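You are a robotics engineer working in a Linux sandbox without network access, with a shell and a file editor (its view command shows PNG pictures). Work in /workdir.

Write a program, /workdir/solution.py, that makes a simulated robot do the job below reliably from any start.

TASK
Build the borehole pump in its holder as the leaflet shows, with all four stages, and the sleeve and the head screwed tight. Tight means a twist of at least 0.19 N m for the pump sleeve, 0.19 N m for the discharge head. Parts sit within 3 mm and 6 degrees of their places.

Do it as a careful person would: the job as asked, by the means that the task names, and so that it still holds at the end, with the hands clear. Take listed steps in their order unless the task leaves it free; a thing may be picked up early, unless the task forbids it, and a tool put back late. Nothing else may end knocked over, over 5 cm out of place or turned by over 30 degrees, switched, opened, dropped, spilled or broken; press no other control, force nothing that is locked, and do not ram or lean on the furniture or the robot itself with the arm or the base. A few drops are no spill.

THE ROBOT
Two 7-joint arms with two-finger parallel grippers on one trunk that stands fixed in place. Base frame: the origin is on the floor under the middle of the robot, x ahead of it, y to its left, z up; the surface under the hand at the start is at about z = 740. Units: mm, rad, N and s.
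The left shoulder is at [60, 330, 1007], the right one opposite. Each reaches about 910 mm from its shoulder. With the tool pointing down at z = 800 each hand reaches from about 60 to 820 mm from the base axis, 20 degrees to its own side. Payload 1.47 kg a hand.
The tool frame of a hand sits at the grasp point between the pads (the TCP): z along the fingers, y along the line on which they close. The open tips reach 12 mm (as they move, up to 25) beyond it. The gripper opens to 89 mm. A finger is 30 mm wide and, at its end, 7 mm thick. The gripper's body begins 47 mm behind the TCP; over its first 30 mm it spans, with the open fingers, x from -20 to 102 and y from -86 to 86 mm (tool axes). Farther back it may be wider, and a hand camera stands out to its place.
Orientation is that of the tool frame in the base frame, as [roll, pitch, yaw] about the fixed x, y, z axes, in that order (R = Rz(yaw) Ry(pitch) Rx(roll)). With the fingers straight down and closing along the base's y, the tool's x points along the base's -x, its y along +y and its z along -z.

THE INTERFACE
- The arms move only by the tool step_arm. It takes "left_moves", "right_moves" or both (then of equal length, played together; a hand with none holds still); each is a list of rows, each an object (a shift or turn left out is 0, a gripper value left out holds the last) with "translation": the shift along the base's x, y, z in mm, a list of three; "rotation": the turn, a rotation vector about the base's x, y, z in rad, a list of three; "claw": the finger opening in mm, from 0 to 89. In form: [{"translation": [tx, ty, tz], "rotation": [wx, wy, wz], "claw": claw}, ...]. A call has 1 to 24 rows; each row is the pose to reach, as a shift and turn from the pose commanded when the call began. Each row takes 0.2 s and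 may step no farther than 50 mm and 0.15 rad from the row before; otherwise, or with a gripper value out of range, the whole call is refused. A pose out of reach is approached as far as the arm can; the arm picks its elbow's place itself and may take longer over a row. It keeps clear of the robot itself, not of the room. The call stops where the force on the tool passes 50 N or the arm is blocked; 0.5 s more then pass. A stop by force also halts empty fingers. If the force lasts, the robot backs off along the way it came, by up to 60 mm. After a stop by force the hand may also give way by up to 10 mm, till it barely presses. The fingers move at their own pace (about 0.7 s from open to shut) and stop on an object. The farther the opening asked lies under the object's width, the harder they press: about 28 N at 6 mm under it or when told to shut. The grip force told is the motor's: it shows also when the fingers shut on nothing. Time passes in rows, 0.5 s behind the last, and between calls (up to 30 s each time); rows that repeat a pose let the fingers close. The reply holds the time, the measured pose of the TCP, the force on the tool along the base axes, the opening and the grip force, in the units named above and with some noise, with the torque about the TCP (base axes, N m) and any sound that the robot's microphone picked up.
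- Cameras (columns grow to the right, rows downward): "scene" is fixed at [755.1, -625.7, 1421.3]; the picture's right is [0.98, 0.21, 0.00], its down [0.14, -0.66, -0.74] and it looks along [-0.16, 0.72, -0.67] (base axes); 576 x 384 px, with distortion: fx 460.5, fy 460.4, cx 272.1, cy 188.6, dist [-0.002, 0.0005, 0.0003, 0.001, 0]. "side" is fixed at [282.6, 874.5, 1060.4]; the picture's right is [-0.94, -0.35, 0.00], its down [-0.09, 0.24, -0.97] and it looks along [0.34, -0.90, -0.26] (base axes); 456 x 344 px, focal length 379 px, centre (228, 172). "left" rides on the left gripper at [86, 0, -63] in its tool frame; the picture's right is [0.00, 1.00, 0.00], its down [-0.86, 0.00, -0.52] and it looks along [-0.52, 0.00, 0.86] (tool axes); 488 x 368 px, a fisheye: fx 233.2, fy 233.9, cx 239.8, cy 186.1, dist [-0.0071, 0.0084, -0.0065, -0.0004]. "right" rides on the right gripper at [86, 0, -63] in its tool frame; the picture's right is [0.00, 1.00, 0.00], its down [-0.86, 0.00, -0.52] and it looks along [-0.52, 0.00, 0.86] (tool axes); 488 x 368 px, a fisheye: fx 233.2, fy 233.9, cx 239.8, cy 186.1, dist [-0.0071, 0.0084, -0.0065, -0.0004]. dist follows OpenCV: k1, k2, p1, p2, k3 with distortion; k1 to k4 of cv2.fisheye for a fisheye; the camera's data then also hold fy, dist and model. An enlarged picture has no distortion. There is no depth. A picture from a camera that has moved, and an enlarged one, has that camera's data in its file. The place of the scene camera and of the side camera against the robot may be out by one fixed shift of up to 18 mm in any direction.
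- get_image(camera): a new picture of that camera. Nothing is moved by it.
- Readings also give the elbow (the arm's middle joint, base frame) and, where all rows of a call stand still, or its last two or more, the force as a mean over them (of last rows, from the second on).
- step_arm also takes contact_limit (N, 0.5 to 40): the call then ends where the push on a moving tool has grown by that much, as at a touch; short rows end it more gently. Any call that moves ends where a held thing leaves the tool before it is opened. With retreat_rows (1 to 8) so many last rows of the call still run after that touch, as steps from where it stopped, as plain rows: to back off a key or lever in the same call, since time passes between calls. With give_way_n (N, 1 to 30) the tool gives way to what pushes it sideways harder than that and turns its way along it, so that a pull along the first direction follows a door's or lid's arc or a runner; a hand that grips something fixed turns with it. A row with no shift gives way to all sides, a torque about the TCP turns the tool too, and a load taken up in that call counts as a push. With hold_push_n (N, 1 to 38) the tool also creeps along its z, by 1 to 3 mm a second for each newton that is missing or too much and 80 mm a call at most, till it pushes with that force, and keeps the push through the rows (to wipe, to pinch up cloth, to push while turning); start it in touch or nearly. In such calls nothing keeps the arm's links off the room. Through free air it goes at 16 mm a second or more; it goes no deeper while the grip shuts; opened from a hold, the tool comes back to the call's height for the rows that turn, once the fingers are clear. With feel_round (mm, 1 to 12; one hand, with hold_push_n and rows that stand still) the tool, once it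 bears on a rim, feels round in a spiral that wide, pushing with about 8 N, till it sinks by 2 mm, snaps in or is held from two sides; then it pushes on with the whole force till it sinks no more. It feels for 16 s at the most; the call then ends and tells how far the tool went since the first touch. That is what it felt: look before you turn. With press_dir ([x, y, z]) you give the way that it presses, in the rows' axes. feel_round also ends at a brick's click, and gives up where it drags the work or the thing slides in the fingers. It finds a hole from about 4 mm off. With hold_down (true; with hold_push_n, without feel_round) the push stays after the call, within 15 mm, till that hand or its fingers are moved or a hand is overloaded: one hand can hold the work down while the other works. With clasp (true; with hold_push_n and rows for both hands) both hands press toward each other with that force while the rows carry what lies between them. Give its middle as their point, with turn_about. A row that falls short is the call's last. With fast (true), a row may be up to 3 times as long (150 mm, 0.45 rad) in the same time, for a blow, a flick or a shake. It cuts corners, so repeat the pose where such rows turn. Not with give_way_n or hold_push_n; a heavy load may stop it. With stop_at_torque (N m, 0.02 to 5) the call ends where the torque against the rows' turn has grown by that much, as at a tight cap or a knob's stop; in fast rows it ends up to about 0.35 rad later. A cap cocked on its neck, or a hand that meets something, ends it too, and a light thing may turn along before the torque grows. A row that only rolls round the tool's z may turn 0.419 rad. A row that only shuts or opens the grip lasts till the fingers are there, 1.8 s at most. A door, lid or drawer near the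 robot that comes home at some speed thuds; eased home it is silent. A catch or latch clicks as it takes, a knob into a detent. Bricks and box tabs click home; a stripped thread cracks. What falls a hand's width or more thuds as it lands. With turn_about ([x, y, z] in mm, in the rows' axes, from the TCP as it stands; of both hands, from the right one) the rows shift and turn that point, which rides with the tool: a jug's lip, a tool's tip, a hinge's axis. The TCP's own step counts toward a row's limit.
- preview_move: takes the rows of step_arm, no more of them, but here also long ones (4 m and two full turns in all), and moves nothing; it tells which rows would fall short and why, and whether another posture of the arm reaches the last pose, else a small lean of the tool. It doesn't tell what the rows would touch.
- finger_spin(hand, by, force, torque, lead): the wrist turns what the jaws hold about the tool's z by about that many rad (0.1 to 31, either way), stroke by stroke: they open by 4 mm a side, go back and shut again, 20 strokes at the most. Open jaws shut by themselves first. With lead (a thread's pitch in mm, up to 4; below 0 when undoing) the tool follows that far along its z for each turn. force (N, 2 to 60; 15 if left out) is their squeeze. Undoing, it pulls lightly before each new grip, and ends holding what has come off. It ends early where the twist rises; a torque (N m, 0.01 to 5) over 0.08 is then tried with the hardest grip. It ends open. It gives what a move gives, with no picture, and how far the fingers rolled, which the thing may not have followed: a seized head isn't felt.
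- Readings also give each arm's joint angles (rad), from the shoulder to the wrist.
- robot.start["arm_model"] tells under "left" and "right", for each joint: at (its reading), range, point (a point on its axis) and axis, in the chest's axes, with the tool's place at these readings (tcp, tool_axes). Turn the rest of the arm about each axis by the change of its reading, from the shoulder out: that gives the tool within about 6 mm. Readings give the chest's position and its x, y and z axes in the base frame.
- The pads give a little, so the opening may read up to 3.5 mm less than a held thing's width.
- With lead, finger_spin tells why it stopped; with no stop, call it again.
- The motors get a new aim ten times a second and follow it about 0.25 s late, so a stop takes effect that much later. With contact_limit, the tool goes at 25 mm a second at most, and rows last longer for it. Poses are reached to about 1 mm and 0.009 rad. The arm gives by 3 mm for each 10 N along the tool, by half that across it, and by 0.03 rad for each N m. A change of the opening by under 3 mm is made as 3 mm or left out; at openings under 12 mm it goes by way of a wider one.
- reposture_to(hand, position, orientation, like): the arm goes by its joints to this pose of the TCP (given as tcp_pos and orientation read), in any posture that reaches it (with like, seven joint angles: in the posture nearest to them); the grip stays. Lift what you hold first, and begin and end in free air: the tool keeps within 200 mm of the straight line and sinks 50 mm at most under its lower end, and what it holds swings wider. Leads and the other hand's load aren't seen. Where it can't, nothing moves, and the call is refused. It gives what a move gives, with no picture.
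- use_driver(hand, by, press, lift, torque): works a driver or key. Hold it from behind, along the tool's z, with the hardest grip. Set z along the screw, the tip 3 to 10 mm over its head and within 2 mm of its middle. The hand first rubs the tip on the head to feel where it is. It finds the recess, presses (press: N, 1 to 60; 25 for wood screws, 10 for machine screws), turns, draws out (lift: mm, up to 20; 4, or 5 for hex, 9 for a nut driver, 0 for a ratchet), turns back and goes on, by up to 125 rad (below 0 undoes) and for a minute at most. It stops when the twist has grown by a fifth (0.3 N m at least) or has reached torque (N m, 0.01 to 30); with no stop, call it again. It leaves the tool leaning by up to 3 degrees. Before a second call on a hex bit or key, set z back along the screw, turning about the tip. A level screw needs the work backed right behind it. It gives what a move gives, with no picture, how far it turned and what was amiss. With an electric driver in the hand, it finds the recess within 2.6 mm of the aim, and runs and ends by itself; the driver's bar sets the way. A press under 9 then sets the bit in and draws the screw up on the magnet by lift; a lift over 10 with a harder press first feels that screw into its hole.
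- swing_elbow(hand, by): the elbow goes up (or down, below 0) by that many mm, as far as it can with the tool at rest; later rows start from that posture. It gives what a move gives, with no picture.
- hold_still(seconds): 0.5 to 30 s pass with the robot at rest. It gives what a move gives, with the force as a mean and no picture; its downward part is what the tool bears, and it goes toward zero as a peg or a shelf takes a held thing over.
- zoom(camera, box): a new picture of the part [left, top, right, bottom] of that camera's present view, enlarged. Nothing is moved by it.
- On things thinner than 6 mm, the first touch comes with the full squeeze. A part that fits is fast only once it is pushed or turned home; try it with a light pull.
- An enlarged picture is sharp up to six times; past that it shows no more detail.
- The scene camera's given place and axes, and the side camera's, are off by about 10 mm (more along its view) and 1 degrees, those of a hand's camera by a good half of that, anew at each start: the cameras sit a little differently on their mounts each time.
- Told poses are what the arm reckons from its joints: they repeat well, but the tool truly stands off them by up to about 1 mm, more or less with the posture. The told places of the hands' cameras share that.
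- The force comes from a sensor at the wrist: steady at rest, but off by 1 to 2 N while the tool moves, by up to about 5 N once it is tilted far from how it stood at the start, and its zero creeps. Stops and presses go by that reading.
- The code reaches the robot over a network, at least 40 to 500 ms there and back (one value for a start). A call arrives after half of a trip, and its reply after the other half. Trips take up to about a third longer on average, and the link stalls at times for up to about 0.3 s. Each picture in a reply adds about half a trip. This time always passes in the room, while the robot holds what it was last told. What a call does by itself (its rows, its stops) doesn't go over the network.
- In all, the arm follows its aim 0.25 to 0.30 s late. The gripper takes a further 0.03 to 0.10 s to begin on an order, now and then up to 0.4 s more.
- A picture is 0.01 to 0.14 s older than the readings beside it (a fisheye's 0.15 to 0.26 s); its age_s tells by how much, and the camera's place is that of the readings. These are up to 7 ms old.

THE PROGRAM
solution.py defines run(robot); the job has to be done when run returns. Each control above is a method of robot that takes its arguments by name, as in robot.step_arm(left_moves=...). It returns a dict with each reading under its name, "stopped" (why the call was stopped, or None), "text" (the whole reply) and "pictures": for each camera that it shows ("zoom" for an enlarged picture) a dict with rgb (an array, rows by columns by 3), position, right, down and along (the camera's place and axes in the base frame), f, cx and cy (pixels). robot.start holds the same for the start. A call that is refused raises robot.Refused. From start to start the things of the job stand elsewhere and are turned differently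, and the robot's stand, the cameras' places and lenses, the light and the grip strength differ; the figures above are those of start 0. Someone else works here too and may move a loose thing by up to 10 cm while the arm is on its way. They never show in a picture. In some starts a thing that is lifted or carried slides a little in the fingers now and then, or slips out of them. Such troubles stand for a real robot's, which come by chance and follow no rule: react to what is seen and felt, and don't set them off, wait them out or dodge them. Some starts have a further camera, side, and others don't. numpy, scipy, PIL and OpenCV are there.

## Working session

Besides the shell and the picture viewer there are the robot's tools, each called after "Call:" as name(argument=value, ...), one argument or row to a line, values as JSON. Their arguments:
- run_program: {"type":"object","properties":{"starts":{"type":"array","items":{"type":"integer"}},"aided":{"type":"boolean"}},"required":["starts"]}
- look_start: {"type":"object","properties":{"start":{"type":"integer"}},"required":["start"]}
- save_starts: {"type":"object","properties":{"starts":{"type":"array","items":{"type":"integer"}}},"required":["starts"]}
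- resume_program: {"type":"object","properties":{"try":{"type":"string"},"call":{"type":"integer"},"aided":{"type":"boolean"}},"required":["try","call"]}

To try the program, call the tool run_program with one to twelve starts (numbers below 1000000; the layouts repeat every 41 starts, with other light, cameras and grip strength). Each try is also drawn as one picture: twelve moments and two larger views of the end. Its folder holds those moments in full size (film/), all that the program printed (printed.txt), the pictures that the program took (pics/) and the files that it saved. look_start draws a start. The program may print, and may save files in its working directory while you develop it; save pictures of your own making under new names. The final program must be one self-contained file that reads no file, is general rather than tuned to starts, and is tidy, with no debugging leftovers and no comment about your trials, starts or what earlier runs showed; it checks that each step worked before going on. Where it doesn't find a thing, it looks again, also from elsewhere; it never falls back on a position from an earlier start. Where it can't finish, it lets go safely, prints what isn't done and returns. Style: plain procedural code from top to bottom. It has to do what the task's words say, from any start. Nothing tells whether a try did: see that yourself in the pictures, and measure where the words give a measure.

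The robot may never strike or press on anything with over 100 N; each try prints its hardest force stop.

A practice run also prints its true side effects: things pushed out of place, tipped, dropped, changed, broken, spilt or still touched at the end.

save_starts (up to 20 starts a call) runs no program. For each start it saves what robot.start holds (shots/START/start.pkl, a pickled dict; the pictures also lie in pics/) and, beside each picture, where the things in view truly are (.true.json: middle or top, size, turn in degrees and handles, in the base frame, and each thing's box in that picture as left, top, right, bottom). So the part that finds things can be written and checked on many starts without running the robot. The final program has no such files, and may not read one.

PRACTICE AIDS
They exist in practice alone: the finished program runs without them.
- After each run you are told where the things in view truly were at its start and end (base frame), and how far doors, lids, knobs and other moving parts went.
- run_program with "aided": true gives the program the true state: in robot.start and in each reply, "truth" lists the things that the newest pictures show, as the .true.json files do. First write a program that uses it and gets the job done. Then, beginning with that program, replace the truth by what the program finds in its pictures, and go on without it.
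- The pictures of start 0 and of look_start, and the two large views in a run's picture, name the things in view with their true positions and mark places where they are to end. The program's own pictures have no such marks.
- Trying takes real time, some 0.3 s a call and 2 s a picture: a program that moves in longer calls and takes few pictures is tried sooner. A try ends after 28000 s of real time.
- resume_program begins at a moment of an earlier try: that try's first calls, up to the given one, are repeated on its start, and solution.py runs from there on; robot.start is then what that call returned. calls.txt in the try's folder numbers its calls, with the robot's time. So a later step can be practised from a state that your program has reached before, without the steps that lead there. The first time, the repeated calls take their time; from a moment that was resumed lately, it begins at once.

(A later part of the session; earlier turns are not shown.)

```bash
cd /workdir && ls && cat lib0.py && cat cam.py && cat cal0.py && cat stats.py mont.py last.sh
```

```text
cal0.py
cam.py
e.py
last.sh
lib0.py
mont.py
pics
prof.py
runs
shots
solution.py
start0
stats.py
t1.py
tmp
import numpy as np, cv2, time
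from scipy.spatial.transform import Rotation as Rot
DOWN=np.array([[-1.,0,0],[0,1,0],[0,0,-1]])
class S: pass
def rz(a): return Rot.from_rotvec([0,0,a]).as_matrix()
def ry(a): return Rot.from_rotvec([0,a,0]).as_matrix()
def rx(a): return Rot.from_rotvec([a,0,0]).as_matrix()
def init(robot):
    S.robot=robot;S.r=robot.start
def call(name,**k):
    r=getattr(S.robot,name)(**k)
    if 'left_tcp_pos' in r: S.r=r
    return r
def pose(h): return np.array(S.r[h+'_tcp_pos']),Rot.from_euler('xyz',S.r[h+'_orientation']).as_matrix()
def show(h,tag=''):
    r=S.r
    print(tag,'t',r['clock'],'p',r[h+'_tcp_pos'],'o',r[h+'_orientation'],'F',r[h+'_wrist_force'],'M',r[h+'_moment'],'w',r[h+'_grip_width'],r[h+'_gripper_force'],'stop',r['stopped'])
def extra(r):
    return [l for l in r['text'].split('\n') if not l.startswith(('left_','right_','chest','clock'))]
def goto(h,p=None,R=None,claw=None,step=45,hold=0,**k):
    p0,R0=pose(h)
    p=p0 if p is None else np.array(p,float); R=R0 if R is None else R
    d=p-p0;w=Rot.from_matrix(R@R0.T).as_rotvec()
    n=int(max(1,np.ceil(np.linalg.norm(d)/step),np.ceil(np.linalg.norm(w)/0.14)))
    done=0
    while done<n:
        m=min(24-hold,n-done)
        rows=[{'translation':(d*i/n).tolist(),'rotation':(w*i/n).tolist()} for i in range(1,m+1)]
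        done+=m
        if done==n: rows+=[dict(rows[-1]) for _ in range(hold)]
        if claw is not None:
            for x in rows:x['claw']=claw
        r=call('step_arm',**{h+'_moves':rows},**k)
        if r['stopped']: break
    return r
def grip(h,w,n=1):
    return call('step_arm',**{h+'_moves':[{'claw':w}]*n})
def campose(h):
    p,R=pose(h)
    s,c=0.5186,0.855
    return dict(position=p+R@[86,0,-63],right=R@[0,1,0],down=R@[-c,0,-s],along=R@[-s,0,c],f=233.2,fy=233.9,cx=239.8,cy=186.1,dist=[-0.0071,0.0084,-0.0065,-0.0004],model='fisheye')
def project(p,P):
    P=np.asarray(P,float)
    d=P-np.asarray(p['position'])
    x=d@np.asarray(p['right']);y=d@np.asarray(p['down']);z=d@np.asarray(p['along'])
    f=p['f'];fy=p.get('fy',f)
    if p.get('model')=='fisheye':
        r=np.hypot(x,y);th=np.arctan2(r,z);k=p['dist']
        t2=th*th
        td=th*(1+t2*(k[0]+t2*(k[1]+t2*(k[2]+t2*k[3]))))
        s=td/np.maximum(r,1e-9)
        return np.stack([p['cx']+f*x*s,p['cy']+fy*y*s],-1)
    z=np.maximum(z,1e-6)
    return np.stack([p['cx']+f*x/z,p['cy']+fy*y/z],-1)
def zoom_at(h,P,rad):
    c=campose(h) if h in('left','right') else S.robot.start['pictures'][h]
    uv=project(c,P);d=np.linalg.norm(np.array(P)-c['position']);r=c['f']*rad/d
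    H,W=(368,488) if h in('left','right') else c['rgb'].shape[:2]
    box=[int(max(0,uv[0]-r)),int(max(0,uv[1]-r)),int(min(W,uv[0]+r)),int(min(H,uv[1]+r))]
    return call('zoom',camera=h,box=box)['pictures']['zoom']
SH={'left':np.array([60,330,1007.]),'right':np.array([60,-330,1007.])}
def ori(yaw,tilt=0): return rz(yaw)@ry(tilt)@DOWN
def az(h,p): d=np.array(p)-SH[h]; return np.arctan2(d[1],d[0])
def move(h,p,R,claw=None,hold=1,step=45,preview=False,**k):
    p0,R0=pose(h);p=np.array(p,float)
    def split(R):
        z=-R[:,2];ax=np.cross([0,0,1],z);s=np.linalg.norm(ax)
        w=ax/max(s,1e-9)*np.arctan2(s,z[2])
        Y=Rot.from_rotvec(-w).as_matrix()@R@DOWN.T
        return w,np.arctan2(Y[1,0],Y[0,0])
    w0,y0=split(R0);w1,y1=split(R)
    j7=S.r[h+'_joint angles'][6]
    rel0=np.pi+(j7 if h=='left' else -j7)
    a0=az(h,p0); y0=y0+2*np.pi*np.round((a0+rel0-y0)/(2*np.pi))
    a1=az(h,p); y1=a1+(y1-a1)%(2*np.pi)
    n=int(max(1,np.ceil(np.linalg.norm(p-p0)/step),np.ceil((abs(y1-y0)+np.linalg.norm(w1-w0))/0.14)))
    W=[(p0+(p-p0)*i/n,Rot.from_rotvec(w0+(w1-w0)*i/n).as_matrix()@ori(y0+(y1-y0)*i/n)) for i in range(1,n+1)]
    W+=[W[-1]]*hold
    while W:
        pc,Rc=pose(h);ch,W=W[:18],W[18:]
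        rows=[{'translation':(a-pc).tolist(),'rotation':Rot.from_matrix(b@Rc.T).as_rotvec().tolist()} for a,b in ch]
        if claw is not None:
            for x in rows:x['claw']=claw
        r=call('step_arm',**{h+'_moves':rows},**k)
        if r['stopped']: break
    return r
def view_pose(P,yaw,elev,dist,tilt=0):
    # camera sees P from horizontal direction yaw, at angle elev from vertical
    R=ori(yaw,tilt)
    c=np.array(P)+dist*(rz(yaw)@[-np.sin(elev),0,np.cos(elev)])
    return c-R@[86,0,-63],R
def tip(w): return -30.04+np.sqrt(55**2-(w/2-9.03)**2)
def truth(name,near=None):
    T=[t for t in S.r['truth'] if name in t['name']]
    if near is not None: T.sort(key=lambda t:np.hypot(t['centre'][0]-near[0],t['centre'][1]-near[1]))
    return T[0] if T else None
def tshow(name,near=None):
    t=truth(name,near); print('   T',name,t and (t['centre'],t['yaw'],t['tilt'],t['foot_top_z']))
def settle(h,p,R):
    for i in range(2):
        p0,R0=pose(h)
        if np.linalg.norm(p-p0)<0.25 and Rot.from_matrix(R@R0.T).magnitude()<0.003: break
        goto(h,p,R,hold=1)
def pick(h,xy,z,w,yaw,tilt=0,up=960):
    R=ori(yaw,tilt);p=np.array([xy[0],xy[1],z],float)
    move(h,[xy[0],xy[1],max(z+80,900)],R,claw=min(89,w+16))
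    move(h,p+[0,0,25],R)
    r=goto(h,p,R,contact_limit=8);settle(h,p,R);show(h,'down')
    grip(h,max(0,w-8),2);show(h,'grip')
    q=pose(h)[0]
    move(h,[xy[0],xy[1],up],R);show(h,'up')
    return q
def lower(h,dz,lim,tag=''):
    r=goto(h,pose(h)[0]-[0,0,dz],step=5,contact_limit=lim);show(h,'lower'+tag);print(extra(r)[1:]);return r
import numpy as np, cv2, json
from PIL import Image
def project(p,P):
    P=np.asarray(P,float)
    d=P-np.asarray(p['position'])
    x=d@np.asarray(p['right']);y=d@np.asarray(p['down']);z=d@np.asarray(p['along'])
    f=p['f'];fy=p.get('fy',f)
    if p.get('model')=='fisheye':
        r=np.hypot(x,y);th=np.arctan2(r,z);k=p['dist']
        t2=th*th
        td=th*(1+t2*(k[0]+t2*(k[1]+t2*(k[2]+t2*k[3]))))
        s=td/np.maximum(r,1e-9)
        return np.stack([p['cx']+f*x*s,p['cy']+fy*y*s],-1)
    z=np.maximum(z,1e-6)
    x=x/z;y=y/z
    return np.stack([p['cx']+f*x,p['cy']+fy*y],-1)
def load(f):
    p=json.load(open(f.replace('.png','.json')));p['rgb']=np.array(Image.open(f).convert('RGB'));return p
def topdown(p,z,x0,x1,y0,y1,s):
    X,Y=np.meshgrid(np.arange(x1,x0,-s),np.arange(y1,y0,-s),indexing='ij')
    uv=project(p,np.stack([X,Y,np.full_like(X,z,dtype=float)],-1)).astype(np.float32)
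    return cv2.remap(p['rgb'],uv[...,0],uv[...,1],cv2.INTER_CUBIC)
from cam import *
from scipy.optimize import least_squares
from scipy.spatial.transform import Rotation as Rot
def corrected(p,c):
    A=np.array([p['right'],p['down'],p['along']]).T
    u,_,vt=np.linalg.svd(A);A=u@vt
    q=dict(p);q['position']=np.array(p['position'])+A@c[:3]
    B=A@Rot.from_rotvec(c[3:6]).as_matrix()
    q['right'],q['down'],q['along']=B.T
    return q
def feat(p):
    if 'F' not in p:
        I=cv2.GaussianBlur(p['rgb'].astype(np.float32),(0,0),0.8)
        p['F']=I[...,2]-I[...,0]
    return p['F']
def edges(p,uv,n,reach):
    F=feat(p);k=int(np.ceil(reach))+1
    s=np.arange(-k,k+0.01,0.5);t=n[:,::-1]*[1,-1]
    prof=0
    for a in (-2,0,2):
        q=(uv[:,None]+s[None,:,None]*n[:,None]+a*t[:,None]).astype(np.float32)
        prof=prof+cv2.remap(F,q[...,0],q[...,1],cv2.INTER_LINEAR,borderMode=cv2.BORDER_REPLICATE)/3
    g=np.maximum(prof[:,2:]-prof[:,:-2],0);s=s[1:-1]
    pk=(g[:,1:-1]>=g[:,:-2])&(g[:,1:-1]>=g[:,2:])
    sc=g[:,1:-1]*pk*np.exp(-0.5*(s[1:-1]/reach)**2)
    i=sc.argmax(1)+1;r=np.arange(len(i))
    a,b,c=g[r,i-1],g[r,i],g[r,i+1]
    off=s[i]+0.5*np.clip(0.5*(a-c)/np.minimum(a-2*b+c,-1e-6),-1,1)
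    ok=(uv>3).all(1)&(uv<F.shape[0]-4).all(1)&(sc.max(1)>0)
    return off,b*ok
def holder_pts(dim,eye):
    P=[];N=[]
    for j,(a,b,z) in enumerate([dim[:3],dim[3:6]]):
        for ax,sg in ((0,1),(0,-1),(1,1),(1,-1)):
            h=(a,b);u=np.linspace(-0.9,0.9,20)
            near=sg*eye[ax]>((42,66),(30,38))[j][ax]
            if near: continue
            Q=np.zeros((20,3));Q[:,ax]=sg*h[ax];Q[:,1-ax]=u*h[1-ax];Q[:,2]=dim[6] if near else z
            t=np.zeros((20,3));t[:,ax]=sg*(1 if j else -1)
            P.append(Q);N.append(t)
    return np.vstack(P),np.vstack(N)
def calib(V,x0,free,first=True):
    x=np.array(x0,float)
    def model(x,p,eye):
        P,N=holder_pts(x[10:17],eye);R=Rot.from_rotvec([0,0,x[9]]).as_matrix()
        q=corrected(p,x[:6]);W=P@R.T+x[6:9]
        return project(q,W),project(q,W+np.cross(N,[0,0,1])@R.T*0.5),project(q,W+N@R.T*0.5)
    for it,reach in enumerate((3,2,1.2,.8)):
        M=[]
        for p in V:
            eye=np.array(p['position'])-x[6:9];uv,u2,u3=model(x,p,eye)
            t=u2-uv;t/=np.linalg.norm(t,axis=1)[:,None];n=t[:,::-1]*[1,-1]
            n*=np.sign(((u3-uv)*n).sum(1))[:,None]
            sc=p['f']/np.linalg.norm(eye)
            if it==0 and first:
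                G=cv2.GaussianBlur(feat(p),(0,0),2.5);gx=cv2.Sobel(G,-1,1,0)/8;gy=cv2.Sobel(G,-1,0,1)/8
                g=np.arange(-40,41);D=np.stack(np.meshgrid(g,g),-1).reshape(-1,1,2)
                q=np.clip(np.round(uv+D).astype(int),0,487)
                sco=(gx[q[...,1],q[...,0]]*n[:,0]+gy[q[...,1],q[...,0]]*n[:,1]).mean(1)
                uv=uv+D[sco.argmax()]
            off,w=edges(p,uv,n,reach*sc)
            M.append((p,eye,uv+off[:,None]*n,n,np.minimum(w/5,1)/sc))
        def res(y,split=False):
            z=x.copy();z[free]=y
            r=[((model(z,p,e)[0]-q)*n).sum(1)*w for p,e,q,n,w in M]
            return r if split else np.concatenate(r)
        s=least_squares(res,x[free],loss='soft_l1',f_scale=reach/5,x_scale=np.array([1,1,1,.005,.005,.005,1,1,1,.01]+[1]*7)[free])
        x[free]=s.x
    print(np.array([np.median(abs(r)) for r in res(s.x,True)]))
    return x
if __name__=='__main__':
    np.set_printoptions(precision=4,suppress=True,linewidth=160)
    d='runs/009_start0/pics/'
    out={}
    for h,ns in (('left',(5,8,10,13,15,18,20,23)),('right',(92,94,96,99,101))):
        V=[load(d+f'{n:03d}_zoom.png') for n in ns]
        x=calib(V,[0,0,0,0,0,0,570.5,80.3,740,0,45,70,7.3,31.5,38.5,15.5,0],list(range(8))+[9])
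        print(x)
        x=calib(V,x,list(range(8))+[9,10,11,13,14,15],False)
        print(x);out[h]=x
    np.save('tmp/cal0.npy',np.array([out['left'],out['right']]))
import json,glob,pickle,numpy as np
from collections import defaultdict
def truth(s):
    T={}
    for f in glob.glob(f'shots/{s}/pics/*.true.json'):
        for t in json.load(open(f))['things']:
            T[(t['name'],tuple(t['centre']))]=t
    return list(T.values())
if __name__=='__main__':
  D=defaultdict(list)
  for s in range(41):
    T=truth(s)
    d=pickle.load(open(f'shots/{s}/start.pkl','rb'))
    P=np.array([t['centre'][:2] for t in T]); 
    dd=np.linalg.norm(P[:,None]-P[None],axis=2)+np.eye(len(P))*1e3
    sl=[t for t in T if t['name']=='pump sleeve']
    print(s,len(T),'mind',dd.min().round(),list(d['pictures']),d['left_tcp_pos'],d['right_tcp_pos'],[(x['centre'],x['yaw'],x['tilt']) for x in sl], d['chest position'],d['pictures']['left']['f'],d['pictures']['left']['rgb'].shape)
    for t in T: D[t['name']].append(t['centre']+[t['tilt'],t['foot_top_z'][0]]+t['size'])
  for k,v in D.items():
    v=np.array(v); print(k,len(v),v.min(0),v.max(0))
import sys
from PIL import Image
def mont(files,out,cols=3,scale=1,rot=0):
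    ims=[Image.open(f).convert('RGB') for f in files]
    if rot: ims=[i.rotate(rot) for i in ims]
    if scale!=1: ims=[i.resize((int(i.width*scale),int(i.height*scale)),Image.LANCZOS) for i in ims]
    w=max(i.width for i in ims);h=max(i.height for i in ims)
    rows=(len(ims)+cols-1)//cols
    M=Image.new('RGB',(w*cols,h*rows))
    for k,i in enumerate(ims): M.paste(i,((k%cols)*w,(k//cols)*h))
    M.save(out)
if __name__=='__main__':
    mont(sys.argv[5:],sys.argv[1],int(sys.argv[2]),float(sys.argv[3]),int(sys.argv[4]))
ls -d /workdir/runs/* | sort -V | tail -${1:-1}
```

View /workdir/start0/pics/000_scene.png

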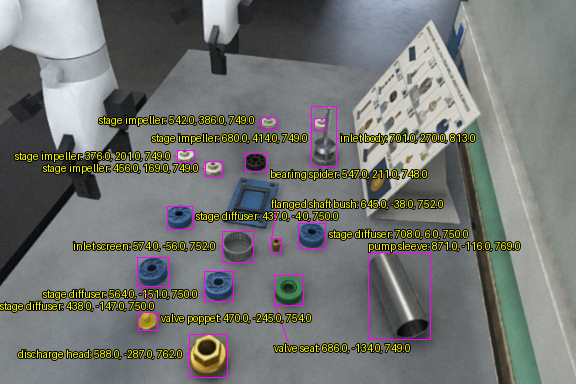

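```bash
cd /workdir && ls runs runs/010_start0 runs/011_start0 runs/004_start0/pics; cat e.py; cat runs/010_start0/printed.txt | head -60; cat shots/0/pics/000_scene.true.json | head -50
```

```text
runs:
004_start0
005_start0
006_start0
007_start0
008_start0
009_start0
010_start0
011_start0
012_start0
013_start0

runs/004_start0/pics:
000_left.json
000_left.png
000_right.json
000_right.png
000_scene.json
000_scene.png
000_side.json
000_side.png
001_zoom.json
001_zoom.png
002_zoom.json
002_zoom.png
004_left.json
004_left.png
005_zoom.json
005_zoom.png

runs/010_start0:
calls.txt
film
film.png
pics
printed.txt
solution.py

runs/011_start0:
calls.txt
film
film.png
pics
printed.txt
solution.py
def run(robot):
    init(robot)
    h='left';s=1
    p=np.array([570,80,950.]);R=ori(1.5);a=az(h,p);rel=(1.5-a)%(2*np.pi)
    r=call('reposture_to',hand=h,position=p.tolist(),orientation=Rot.from_matrix(R).as_euler('xyz').tolist(),like=[-s*a,0.5,0,1.4,0,1.3,s*(rel-np.pi)])
    D=[];c=np.zeros(6)
    def st(t,w=(0,0,0),n=2):
        call('step_arm',left_moves=[{'translation':list(t),'rotation':list(w)}]*n)
        c[:3]+=t;c[3:]+=np.array(w)*1000
        D.append([*c,*(pose(h)[0]-p),*(Rot.from_matrix(pose(h)[1]@R.T).as_rotvec()*1000),*S.r['left_joint angles']])
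    st([0,0,0])
    for i in range(20): st([.2,0,0])
    for i in range(20): st([-.2,0,0])
    for i in range(12): st([0,0,-.2])
    for i in range(16): st([0,0,0],[0,.002,0])
    for i in range(16): st([0,0,0],[0,-.002,0])
    for i in range(5):
        st([0,0,10]);st([0,0,-10])
    for i in range(12): st([0,0,-3])
    np.save('q.npy',np.array(D))
down t 13.0 p [701.6, 269.9, 845.2] o [3.139, -0.002, -2.023] F [0.1, 0.1, 0.0] M [-0.02, 0.01, 0.0] w 25.6 0.1 stop None
grip t 14.4 p [701.4, 270.0, 845.1] o [3.139, -0.002, -2.023] F [-0.6, 0.3, -0.1] M [-0.02, -0.01, 0.0] w 9.9 22.4 stop None
up t 15.8 p [701.0, 269.7, 900.6] o [3.139, -0.004, -2.023] F [-0.2, 0.1, -4.3] M [-0.02, -0.03, 0.01] w 9.9 22.4 stop None
   T body ([701.0, 270.0, 868.0], 64.0, 0, [795.0, 942.0])
 t 22.2 p [570.4, 79.4, 870.2] o [-3.142, 0.0, -1.575] F [-0.1, 0.1, -4.2] M [-0.02, -0.01, 0.0] w 9.9 22.6 stop None
lower t 24.1 p [570.9, 79.4, 853.0] o [-3.14, 0.0, -1.575] F [0.0, 0.4, -2.6] M [-0.02, 0.0, 0.0] w 9.9 22.6 stop stopped in row 5 (left hand): the force on the tool changed by as much as was asked; the commanded pose now lies on the row's line, as far along as the tool got
["left joints allow a turn about the tool's z of: [2.618, -3.84]", "stopped in row 5 (left hand): the force on the tool changed by as much as was asked; the commanded pose now lies on the row's line, as far along as the tool got"]
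   T body ([570.0, 80.0, 821.0], 90.0, 0, [748.0, 894.0])
   T body ([570.0, 80.0, 821.0], 90.0, 0, [748.0, 894.0])
down t 36.9 p [573.9, -56.5, 774.8] o [3.138, 0.004, -2.84] F [-0.1, -0.2, 0.0] M [0.03, -0.02, 0.0] w 74.1 0.1 stop None
grip t 38.9 p [573.7, -56.4, 774.7] o [-3.136, 0.003, -2.84] F [0.1, -0.1, 0.1] M [0.01, 0.0, 0.0] w 56.8 27.0 stop None
up t 40.3 p [573.7, -55.0, 881.1] o [-3.141, 0.003, -2.838] F [0.4, 0.1, -0.3] M [-0.02, 0.04, 0.0] w 56.8 27.8 stop None
   T screen ([574.0, -55.0, 858.0], 141.0, 0, [846.0, 870.0])
lower t 48.9 p [571.0, 79.8, 847.8] o [3.142, 0.006, -2.836] F [0.6, 0.0, 0.6] M [0.01, 0.02, 0.01] w 56.8 27.5 stop stopped in row 9 (left hand): the force on the tool changed by as much as was asked; the commanded pose now lies on the row's line, as far along as the tool got
["left joints allow a turn about the tool's z of: [1.396, -5.061]", "stopped in row 9 (left hand): the force on the tool changed by as much as was asked; the commanded pose now lies on the row's line, as far along as the tool got"]
   T screen ([571.0, 79.0, 825.0], 141.0, 0, [813.0, 837.0])
   T body ([570.0, 80.0, 821.0], 90.0, 0, [748.0, 894.0])
["left joints allow a turn about the tool's z of: [1.222, -5.061]"]
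   T screen ([571.0, 80.0, 770.0], 141.0, 0, [758.0, 782.0])
   T body ([570.0, 80.0, 821.0], 90.0, 0, [748.0, 894.0])
down t 62.0 p [456.3, 169.3, 765.3] o [-3.136, -0.006, -2.367] F [-0.3, -0.3, 0.3] M [0.05, -0.04, 0.0] w 56.4 0.1 stop None
grip t 64.1 p [456.2, 169.3, 765.3] o [-3.136, -0.006, -2.367] F [-0.1, -0.3, 0.4] M [0.05, -0.02, 0.0] w 40.0 27.6 stop None
up t 66.1 p [456.3, 168.7, 960.5] o [3.14, 0.0, -2.374] F [-0.1, -0.2, 0.1] M [0.02, -0.03, 0.01] w 40.0 27.1 stop None
   T impeller ([457.0, 169.0, 945.0], 43.0, 1, [935.0, 954.0])
lower t 76.4 p [569.8, 80.2, 849.7] o [3.138, -0.003, -2.618] F [0.5, -0.3, -0.2] M [-0.03, -0.01, 0.01] w 40.0 27.5 stop None
["left joints allow a turn about the tool's z of: [1.571, -4.887]"]
   T impeller ([570.0, 80.0, 834.0], 29.0, 1, [824.0, 843.0])
   T body ([570.0, 80.0, 821.0], 90.0, 0, [748.0, 894.0])
["left joints allow a turn about the tool's z of: [1.571, -4.887]"]
   T impeller ([570.0, 80.0, 803.0], 30.0, 0, [794.0, 813.0])
   T body ([570.0, 80.0, 821.0], 90.0, 0, [748.0, 894.0])
down t 88.1 p [437.2, -4.6, 772.6] o [3.135, 0.005, -2.838] F [-0.3, 0.0, 0.2] M [0.0, -0.06, 0.0] w 65.7 0.1 stop None
grip t 90.2 p [437.2, -4.6, 772.8] o [3.135, 0.005, -2.838] F [-0.3, 0.0, 0.3] M [0.01, -0.06, 0.01] w 48.9 27.2 stop None
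up t 92.3 p [436.7, -4.1, 959.6] o [-3.136, -0.004, -2.845] F [0.1, 0.0, -0.1] M [-0.01, 0.01, 0.01] w 48.9 27.1 stop None
   T diffuser ([437.0, -4.0, 937.0], 55.0, 1, [927.0, 948.0])
lower t 102.4 p [570.5, 80.2, 849.1] o [-3.142, 0.0, -2.841] F [0.1, -0.1, 0.0] M [0.02, 0.0, 0.01] w 48.9 27.1 stop None
["left joints allow a turn about the tool's z of: [1.396, -5.061]"]
   T diffuser ([571.0, 80.0, 827.0], 55.0, 1, [816.0, 837.0])
   T body ([570.0, 80.0, 821.0], 90.0, 0, [748.0, 894.0])
["left joints allow a turn about the tool's z of: [1.396, -5.061]"]
   T diffuser ([570.0, 80.0, 804.0], 52.0, 0, [794.0, 814.0])
   T body ([570.0, 80.0, 821.0], 90.0, 0, [748.0, 894.0])
{"time_s": 0.0, "things": [{"name": "inlet body", "centre": [701.0, 270.0, 813.0], "size": [58.0, 58.0, 146.0], "yaw": 64.0, "tilt": 0, "foot_top_z": [740.0, 886.0], "box": [311, 106, 336, 166]}, {"name": "inlet screen", "centre": [574.0, -56.0, 752.0], "size": [58.0, 58.0, 24.0], "yaw": 141.0, "tilt": 0, "foot_top_z": [740.0, 764.0], "box": [222, 231, 253, 262]}, {"name": "stage impeller", "centre": [376.0, 201.0, 749.0], "size": [40.0, 40.0, 19.0], "yaw": 68.0, "tilt": 0, "foot_top_z": [740.0, 759.0], "box": [177, 150, 194, 162]}, {"name": "stage diffuser", "centre": [437.0, -4.0, 750.0], "size": [51.0, 48.0, 20.0], "yaw": 56.0, "tilt": 0, "foot_top_z": [740.0, 760.0], "box": [167, 206, 192, 229]}, {"name": "stage impeller", "centre": [456.0, 169.0, 749.0], "size": [40.0, 40.0, 19.0], "yaw": 44.0, "tilt": 0, "foot_top_z": [740.0, 759.0], "box": [205, 161, 222, 176]}, {"name": "stage diffuser", "centre": [564.0, -151.0, 750.0], "size": [51.0, 48.0, 20.0], "yaw": 159.0, "tilt": 0, "foot_top_z": [740.0, 760.0], "box": [204, 271, 233, 301]}, {"name": "stage impeller", "centre": [542.0, 386.0, 749.0], "size":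 [40.0, 40.0, 19.0], "yaw": -54.0, "tilt": 0, "foot_top_z": [740.0, 759.0], "box": [261, 117, 276, 129]}, {"name": "stage diffuser", "centre": [438.0, -147.0, 750.0], "size": [51.0, 48.0, 20.0], "yaw": -41.0, "tilt": 0, "foot_top_z": [740.0, 760.0], "box": [137, 257, 168, 286]}, {"name": "stage impeller", "centre": [680.0, 414.0, 749.0], "size": [40.0, 40.0, 19.0], "yaw": -106.0, "tilt": 0, "foot_top_z": [740.0, 759.0], "box": [314, 118, 325, 130]}, {"name": "stage diffuser", "centre": [708.0, 6.0, 750.0], "size": [51.0, 48.0, 20.0], "yaw": -106.0, "tilt": 0, "foot_top_z": [740.0, 760.0], "box": [298, 223, 325, 248]}, {"name": "bearing spider", "centre": [547.0, 211.0, 748.0], "size": [51.0, 48.0, 16.0], "yaw": 155.0, "tilt": 0, "foot_top_z": [740.0, 756.0], "box": [245, 153, 266, 171]}, {"name": "flanged shaft bush", "centre": [645.0, -38.0, 752.0], "size": [18.0, 18.0, 24.0], "yaw": -169.0, "tilt": 0, "foot_top_z": [740.0, 764.0], "box": [271, 238, 281, 252]}, {"name": "valve seat", "centre": [686.0, -134.0, 749.0], "size": [51.0, 48.0, 18.0], "yaw": 7.0, "tilt": 0, "foot_top_z": [740.0, 758.0], "box": [274, 275, 303, 305]}, {"name": "valve poppet", "centre": [470.0, -245.0, 754.0], "size": [30.0, 30.0, 28.0], "yaw": 154.0, "tilt": 0, "foot_top_z": [740.0, 768.0], "box": [138, 312, 157, 330]}, {"name": "pump sleeve", "centre": [871.0, -116.0, 769.0], "size": [58.0, 58.0, 136.0], "yaw": 19.0, "tilt": 90, "foot_top_z": [740.0, 798.0], "box": [368, 252, 430, 339]}, {"name": "discharge head", "centre": [588.0, -287.0, 762.0], "size": [58.0, 58.0, 44.0], "yaw": -83.0, "tilt": 0, "foot_top_z": [740.0, 784.0], "box": [189, 334, 227, 377]}]}
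```

```bash
cd /workdir && sed -n '/^def run/,$p' runs/010_start0/solution.py; sed -n '/^def run/,$p' runs/011_start0/solution.py; cat runs/011_start0/printed.txt | cut -c1-200 | head -70
```

```text
def run(robot):
    init(robot)
    goto('right',[350,-350,1020],DOWN)
    H=np.array([570.55,80.0]);h='left'
    move(h,[600,250,960],ori(np.radians(64)))
    move(h,[701,270,940],ori(np.radians(64)))
    q=pick(h,(701,270),845,10,np.radians(64),up=900)
    call('get_image',camera=h);tshow('body')
    R=ori(np.pi/2)
    move(h,[*H,900],R);move(h,[*H,870],R);settle(h,np.array([*H,870]),R);show(h)
    lower(h,25,6);call('get_image',camera=h);tshow('body')
    grip(h,30);move(h,[*H,960],R);call('get_image',camera=h);tshow('body')
    # screen
    q=pick(h,(574,-56),740+tip(58)+14,58,0.3)
    zoom_at(h,pose(h)[0]-[0,0,20],45);tshow('screen')
    R=ori(0.3);move(h,[*H,960],R);move(h,[*H,880],R);settle(h,np.array([*H,880]),R)
    lower(h,45,4);call('get_image',camera=h);tshow('screen');tshow('body')
    move(h,pose(h)[0]+[0,0,2],R);r=grip(h,70,3);print(extra(r));call('get_image',camera=h);tshow('screen');tshow('body')
    move(h,[*H,960],R)
    # impeller
    q=pick(h,(456,169),740+tip(40)+1.5,40,np.radians(44))
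    zoom_at(h,pose(h)[0]-[0,0,15],35);tshow('impeller',(456,169))
    R=ori(np.radians(30));move(h,[*H,960],R);move(h,[*H,930],R);settle(h,np.array([*H,930]),R)
    zoom_at(h,pose(h)[0]-[0,0,30],45)
    lower(h,80,4);zoom_at(h,pose(h)[0]-[0,0,30],55);tshow('impeller',H);tshow('body')
    r=grip(h,52,3);print(extra(r));call('get_image',camera=h);tshow('impeller',H);tshow('body')
    move(h,[*H,960],R)
    # diffuser
    q=pick(h,(437,-4),740+tip(50)+10,50,0.3)
    zoom_at(h,pose(h)[0]-[0,0,20],40);tshow('diffuser',(437,-4))
    R=ori(0.3);move(h,[*H,960],R);move(h,[*H,935],R);settle(h,np.array([*H,935]),R)
    lower(h,85,4);zoom_at(h,pose(h)[0]-[0,0,40],55);tshow('diffuser',H);tshow('body')
    r=grip(h,62,3);print(extra(r));call('get_image',camera=h);tshow('diffuser',H);tshow('body')
    move(h,[*H,960],R)
    zoom_at(h,[*H,800],55)
def run(robot):
    init(robot)
    r=np.radians
    do('left','impeller',(376,201),1.5,40,r(68),r(30),814,894)
    park('left')
    do('right','diffuser',(564,-151),10,50,-.3,-.3,814,894)
    park('right')
    do('left','impeller',(542,386),1.5,40,r(66),r(30+8),834,894)
    park('left')
    do('right','diffuser',(438,-147),10,50,-.3,-.3,834,894)
    park('right')
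    do('left','impeller',(680,414),1.5,40,r(74),r(30),854,894)
    park('left')
    do('right','diffuser',(708,6),10,50,-.3,-.3,854,894)
    park('right')
    do('left','spider',(547,211),6,50,1.57,.3,874,894)
    do('left','bush',(645,-38),14,18,.3,.3,875,894)
    park('left')
    do('right','seat',(686,-134),8,50,-.3,-.3,890,900)
    do('right','poppet',(470,-245),16,12,-.3,-.3,902,910)
    zoom_at('right',[570,80,900],50)
down t 115.2 p [376.9, 201.0, 765.5] o [-3.138, 0.005, -1.955] F [-0.2, 0.1, 0.3] M [-0.03, -0.03, 0.01] w 56.0 0.0 stop None
grip t 117.3 p [376.9, 201.0, 765.5] o [3.138, 0.0, -1.955] F [0.0, -0.2, 0.2] M [0.03, -0.03, 0.0] w 40.0 27.4 stop None
up t 119.3 p [375.4, 200.4, 985.4] o [3.14, 0.005, -1.955] F [0.0, 0.0, -0.1] M [0.0, -0.01, 0.0] w 40.0 27.0 stop None
hover t 125.5 p [570.4, 80.3, 925.5] o [-3.138, -0.002, -2.616] F [-0.2, 0.1, 0.1] M [0.0, -0.05, 0.01] w 40.0 27.5 stop None
lower t 129.6 p [570.5, 80.7, 849.7] o [-3.138, -0.002, -2.614] F [0.0, -0.1, 0.0] M [0.01, -0.02, 0.0] w 40.0 27.3 stop None
[]
   T impeller ([570.0, 80.0, 833.0], 30.0, 0, [823.0, 843.0])
   T impeller ([570.0, 80.0, 823.0], 30.0, 0, [814.0, 833.0])
down t 145.7 p [564.5, -150.2, 772.2] o [3.14, 0.002, 2.836] F [-0.3, 0.0, 0.1] M [-0.01, -0.05, 0.0] w 65.9 0.1 stop None
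grip t 147.9 p [564.5, -150.1, 772.2] o [3.14, 0.0, 2.836] F [-0.3, -0.1, 0.1] M [0.02, -0.05, -0.01] w 49.1 27.4 stop None
up t 149.9 p [564.1, -149.4, 984.9] o [3.141, 0.002, 2.847] F [-0.2, 0.0, -0.1] M [-0.01, -0.03, -0.01] w 49.1 27.4 stop None
hover t 155.0 p [570.6, 37.4, 978.7] o [3.135, 0.0, 2.832] F [-0.5, 0.5, -0.2] M [-0.07, -0.07, 0.0] w 49.1 27.3 stop None
lower t 160.5 p [571.3, 37.3, 874.8] o [3.132, 0.0, 2.833] F [-0.2, -1.1, 0.3] M [0.06, -0.04, 0.0] w 49.1 27.2 stop stopped in row 23 (right hand): the force on the tool changed by as much as was ask
["stopped in row 23 (right hand): the force on the tool changed by as much as was asked; the commanded pose now lies on the row's line, as far along as the tool got"]
   T diffuser ([570.0, 80.0, 804.0], 52.0, 0, [794.0, 814.0])
   T diffuser ([571.0, 82.0, 805.0], 52.0, 2, [794.0, 816.0])
down t 175.7 p [542.1, 385.2, 764.7] o [3.14, 0.004, -1.997] F [0.2, 0.1, 0.4] M [-0.01, 0.02, 0.01] w 55.6 0.0 stop None
grip t 177.7 p [543.0, 385.4, 764.7] o [3.14, 0.004, -1.997] F [0.0, -0.2, 0.4] M [0.03, 0.0, 0.01] w 40.0 27.3 stop None
up t 179.8 p [540.7, 386.6, 985.7] o [-3.141, -0.002, -1.988] F [0.0, -0.5, 0.3] M [0.09, -0.01, 0.01] w 40.0 27.9 stop None
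hover t 186.1 p [569.7, 80.1, 924.7] o [-3.14, 0.0, -2.475] F [-0.1, -0.1, 0.3] M [0.03, -0.02, 0.01] w 40.0 27.2 stop None
lower t 189.7 p [569.9, 79.5, 857.8] o [-3.142, 0.0, -2.482] F [-0.5, 0.1, 2.9] M [0.03, -0.06, 0.02] w 40.0 27.6 stop None
[]
   T impeller ([571.0, 80.0, 803.0], 30.0, 0, [794.0, 813.0])
   T impeller ([571.0, 80.0, 803.0], 30.0, 0, [794.0, 813.0])
down t 205.2 p [438.7, -146.0, 773.0] o [3.136, 0.003, 2.838] F [-0.2, 0.1, 0.0] M [-0.01, -0.02, 0.0] w 66.4 0.1 stop None
grip t 207.4 p [438.8, -146.1, 773.0] o [3.136, 0.004, 2.847] F [-0.1, 0.2, -0.1] M [-0.03, -0.02, 0.0] w 50.4 27.8 stop None
up t 209.4 p [438.2, -145.3, 985.0] o [-3.138, 0.0, 2.838] F [-0.2, 0.2, -0.3] M [-0.04, -0.03, -0.01] w 50.4 28.3 stop None
hover t 217.0 p [571.0, 82.6, 933.1] o [3.14, -0.003, 2.839] F [0.0, 0.0, -0.1] M [-0.01, -0.01, 0.0] w 50.4 27.7 stop None
lower t 220.9 p [570.8, 81.3, 867.4] o [3.14, -0.003, 2.839] F [0.1, 0.0, -0.1] M [-0.01, 0.03, 0.0] w 50.4 27.2 stop stopped in row 14 (right hand): the force on the tool changed by as much as was as
["stopped in row 14 (right hand): the force on the tool changed by as much as was asked; the commanded pose now lies on the row's line, as far along as the tool got"]
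   T diffuser ([571.0, 80.0, 844.0], -41.0, 0, [834.0, 855.0])
   T diffuser ([571.0, 79.0, 804.0], 53.0, 0, [794.0, 814.0])
down t 237.7 p [680.7, 414.6, 766.0] o [-3.14, 0.0, -1.85] F [-0.1, -0.2, 0.5] M [0.03, -0.03, 0.01] w 55.6 0.2 stop None
grip t 239.8 p [680.6, 414.3, 765.8] o [3.135, -0.004, -1.85] F [-0.1, -0.2, 0.3] M [0.03, -0.02, 0.01] w 40.0 27.1 stop None
up t 241.9 p [680.2, 413.9, 984.9] o [3.142, -0.002, -1.852] F [-0.2, 0.0, 0.2] M [0.01, -0.04, 0.0] w 40.0 27.8 stop None
hover t 248.4 p [570.7, 80.5, 924.9] o [-3.138, -0.007, -2.618] F [-0.1, -0.1, 0.1] M [0.02, -0.03, 0.01] w 40.0 27.0 stop None
lower t 251.2 p [570.5, 80.2, 878.1] o [-3.138, -0.007, -2.618] F [-0.3, -0.3, 0.4] M [0.06, -0.06, 0.01] w 40.0 27.4 stop None
[]
   T impeller ([571.0, 80.0, 823.0], 30.0, 0, [814.0, 833.0])
   T impeller ([571.0, 80.0, 823.0], 30.0, 0, [814.0, 833.0])
down t 268.5 p [704.6, 4.8, 786.5] o [3.135, 0.005, 2.841] F [-0.1, -0.2, 0.0] M [0.03, -0.02, 0.0] w 65.7 0.0 stop None
grip t 270.1 p [704.6, 4.8, 786.1] o [3.137, 0.006, 2.841] F [-0.2, -0.1, -0.1] M [0.01, -0.03, 0.0] w 41.6 0.1 stop None
up t 271.1 p [703.2, 3.1, 814.1] o [3.137, 0.005, 2.84] F [-0.4, -0.4, -0.8] M [0.04, -0.06, 0.0] w 41.6 0.1 stop None
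hover t 277.5 p [570.6, 81.6, 945.5] o [-3.138, -0.002, 2.842] F [0.0, 0.1, -0.3] M [-0.02, 0.01, -0.01] w 41.6 0.0 stop None
lower t 280.3 p [570.5, 80.8, 898.2] o [-3.138, -0.002, 2.842] F [-0.2, 0.1, -0.4] M [-0.02, -0.03, 0.0] w 41.6 0.0 stop None
[]
   T diffuser ([571.0, 79.0, 804.0], 53.0, 0, [794.0, 814.0])
   T diffuser ([571.0, 79.0, 804.0], 53.0, 0, [794.0, 814.0])
down t 296.8 p [547.4, 211.0, 768.2] o [3.137, -0.005, -1.571] F [-0.3, 0.0, 0.3] M [0.02, -0.05, 0.0] w 65.7 0.0 stop None
grip t 298.9 p [547.4, 210.9, 769.2] o [3.137, -0.003, -1.571] F [-0.1, -0.3, 0.4] M [0.06, -0.04, -0.01] w 50.0 26.9 stop None
up t 301.0 p [546.7, 210.1, 984.8] o [3.14, 0.002, -1.571] F [-0.2, -0.2, 0.2] M [0.03, -0.04, -0.01] w 50.0 27.8 stop None
hover t 307.9 p [570.2, 80.0, 929.3] o [3.14, 0.007, -2.845] F [0.0, -0.3, 0.2] M [0.06, -0.01, -0.01] w 50.0 26.9 stop None
lower t 309.9 p [570.3, 80.0, 901.4] o [3.14, 0.007, -2.845] F [-0.1, -0.1, 0.4] M [0.02, -0.02, 0.0] w 50.0 27.3 stop None
[]
   T spider ([571.0, 80.0, 880.0], 82.0, 1, [872.0, 888.0])
   T spider ([572.0, 80.0, 878.0], 83.0, 7, [866.0, 890.0])
down t 319.5 p [633.5, -12.9, 877.4] o [-3.135, 0.0, -2.831] F [-0.3, -0.3, 0.6] M [0.06, -0.04, 0.0] w 34.0 0.0 stop None
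grip t 320.9 p [633.4, -13.0, 876.6] o [-3.135, 0.0, -2.831] F [-0.3, -0.3, 0.5] M [0.05, -0.06, 0.0] w 9.7 0.1 stop None
up t 322.0 p [633.8, -13.2, 877.8] o [-3.135, 0.0, -2.831] F [-0.2, 0.0, 0.6] M [0.01, -0.03, -0.01] w 9.7 0.1 stop None
hover t 327.7 p [570.5, 79.3, 1036.6] o [-3.14, 0.007, -2.848] F [-0.1, -0.2, 0.3] M [0.04, -0.02, -0.01] w 9.7 0.1 stop None
lower t 329.8 p [570.9, 79.5, 1009.7] o [3.141, 0.005, -2.848] F [-0.2, 0.0, 0.2] M [0.02, -0.04, -0.01] w 9.7 0.1 stop None
[]
   T bush ([645.0, -38.0, 752.0], -169.0, 0, [740.0, 764.0])
   T bush ([645.0, -38.0, 752.0], -169.0, 0, [740.0, 764.0])
down t 346.3 p [686.8, -133.1, 770.4] o [-3.138, -0.003, 2.84] F [0.0, 0.1, -0.4] M [-0.01, 0.01, 0.01] w 65.7 0.1 stop None
grip t 348.5 p [686.7, -133.1, 771.1] o [3.136, -0.009, 2.85] F [-0.1, -0.1, -0.3] M [0.01, 0.0, 0.0] w 50.4 27.4 stop None
up t 350.7 p [686.9, -132.7, 985.0] o [3.14, 0.003, 2.842] F [0.0, -0.1, -0.7] M [0.02, 0.0, 0.0] w 50.4 27.1 stop None
hover t 356.7 p [570.1, 81.2, 937.1] o [-3.14, 0.0, 2.847] F [-0.1, 0.1, -0.8] M [-0.02, -0.01, 0.0] w 50.4 27.7 stop None
lower t 358.3 p [570.1, 80.8, 919.0] o [-3.138, 0.0, 2.847] F [0.0, 0.0, -0.6] M [0.0, 0.01, 0.0] w 50.4 27.7 stop None
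[]
```

View /workdir/runs/004_start0/pics/005_zoom.png

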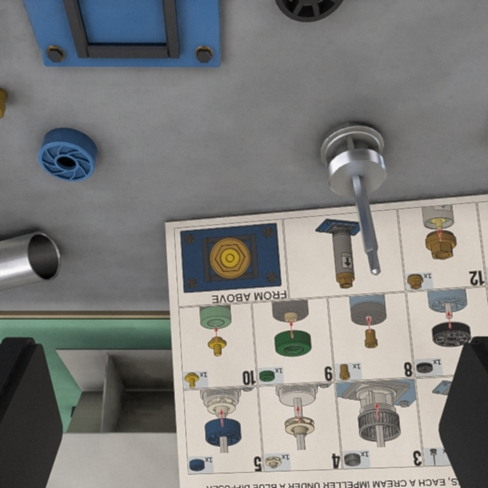

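```bash
cd /workdir && ls runs/005_start0/pics | grep png; ls tmp; sed -n '/^def run/,$p' runs/005_start0/solution.py
```

```text
000_left.png
000_right.png
000_scene.png
000_side.png
002_left.png
003_zoom.png
004_zoom.png
005_zoom.png
006_zoom.png
007_zoom.png
008_zoom.png
010_zoom.png
011_zoom.png
012_zoom.png
013_zoom.png
014_zoom.png
015_zoom.png
016_zoom.png
a.png
b.png
c.png
cal0.npy
l0.png
l1.png
l2.png
def run(robot):
    r=robot.step_arm(left_moves=[{'translation':[10*i,0,12*i],'rotation':[0,-0.05*i,0]} for i in range(1,11)])
    r=robot.get_image(camera='left')
    p=r['pictures']['left']
    for by in (130,180,230):
        for bx in (165,220,275,330):
            r=robot.zoom(camera='left',box=[bx,by,bx+70,by+70])
    r=robot.zoom(camera='left',box=[170,120,390,320])
```

```bash
cd /workdir && python3 mont.py tmp/a.png 1 2.5 180 runs/005_start0/pics/016_zoom.png
```

```text
(no output)
```

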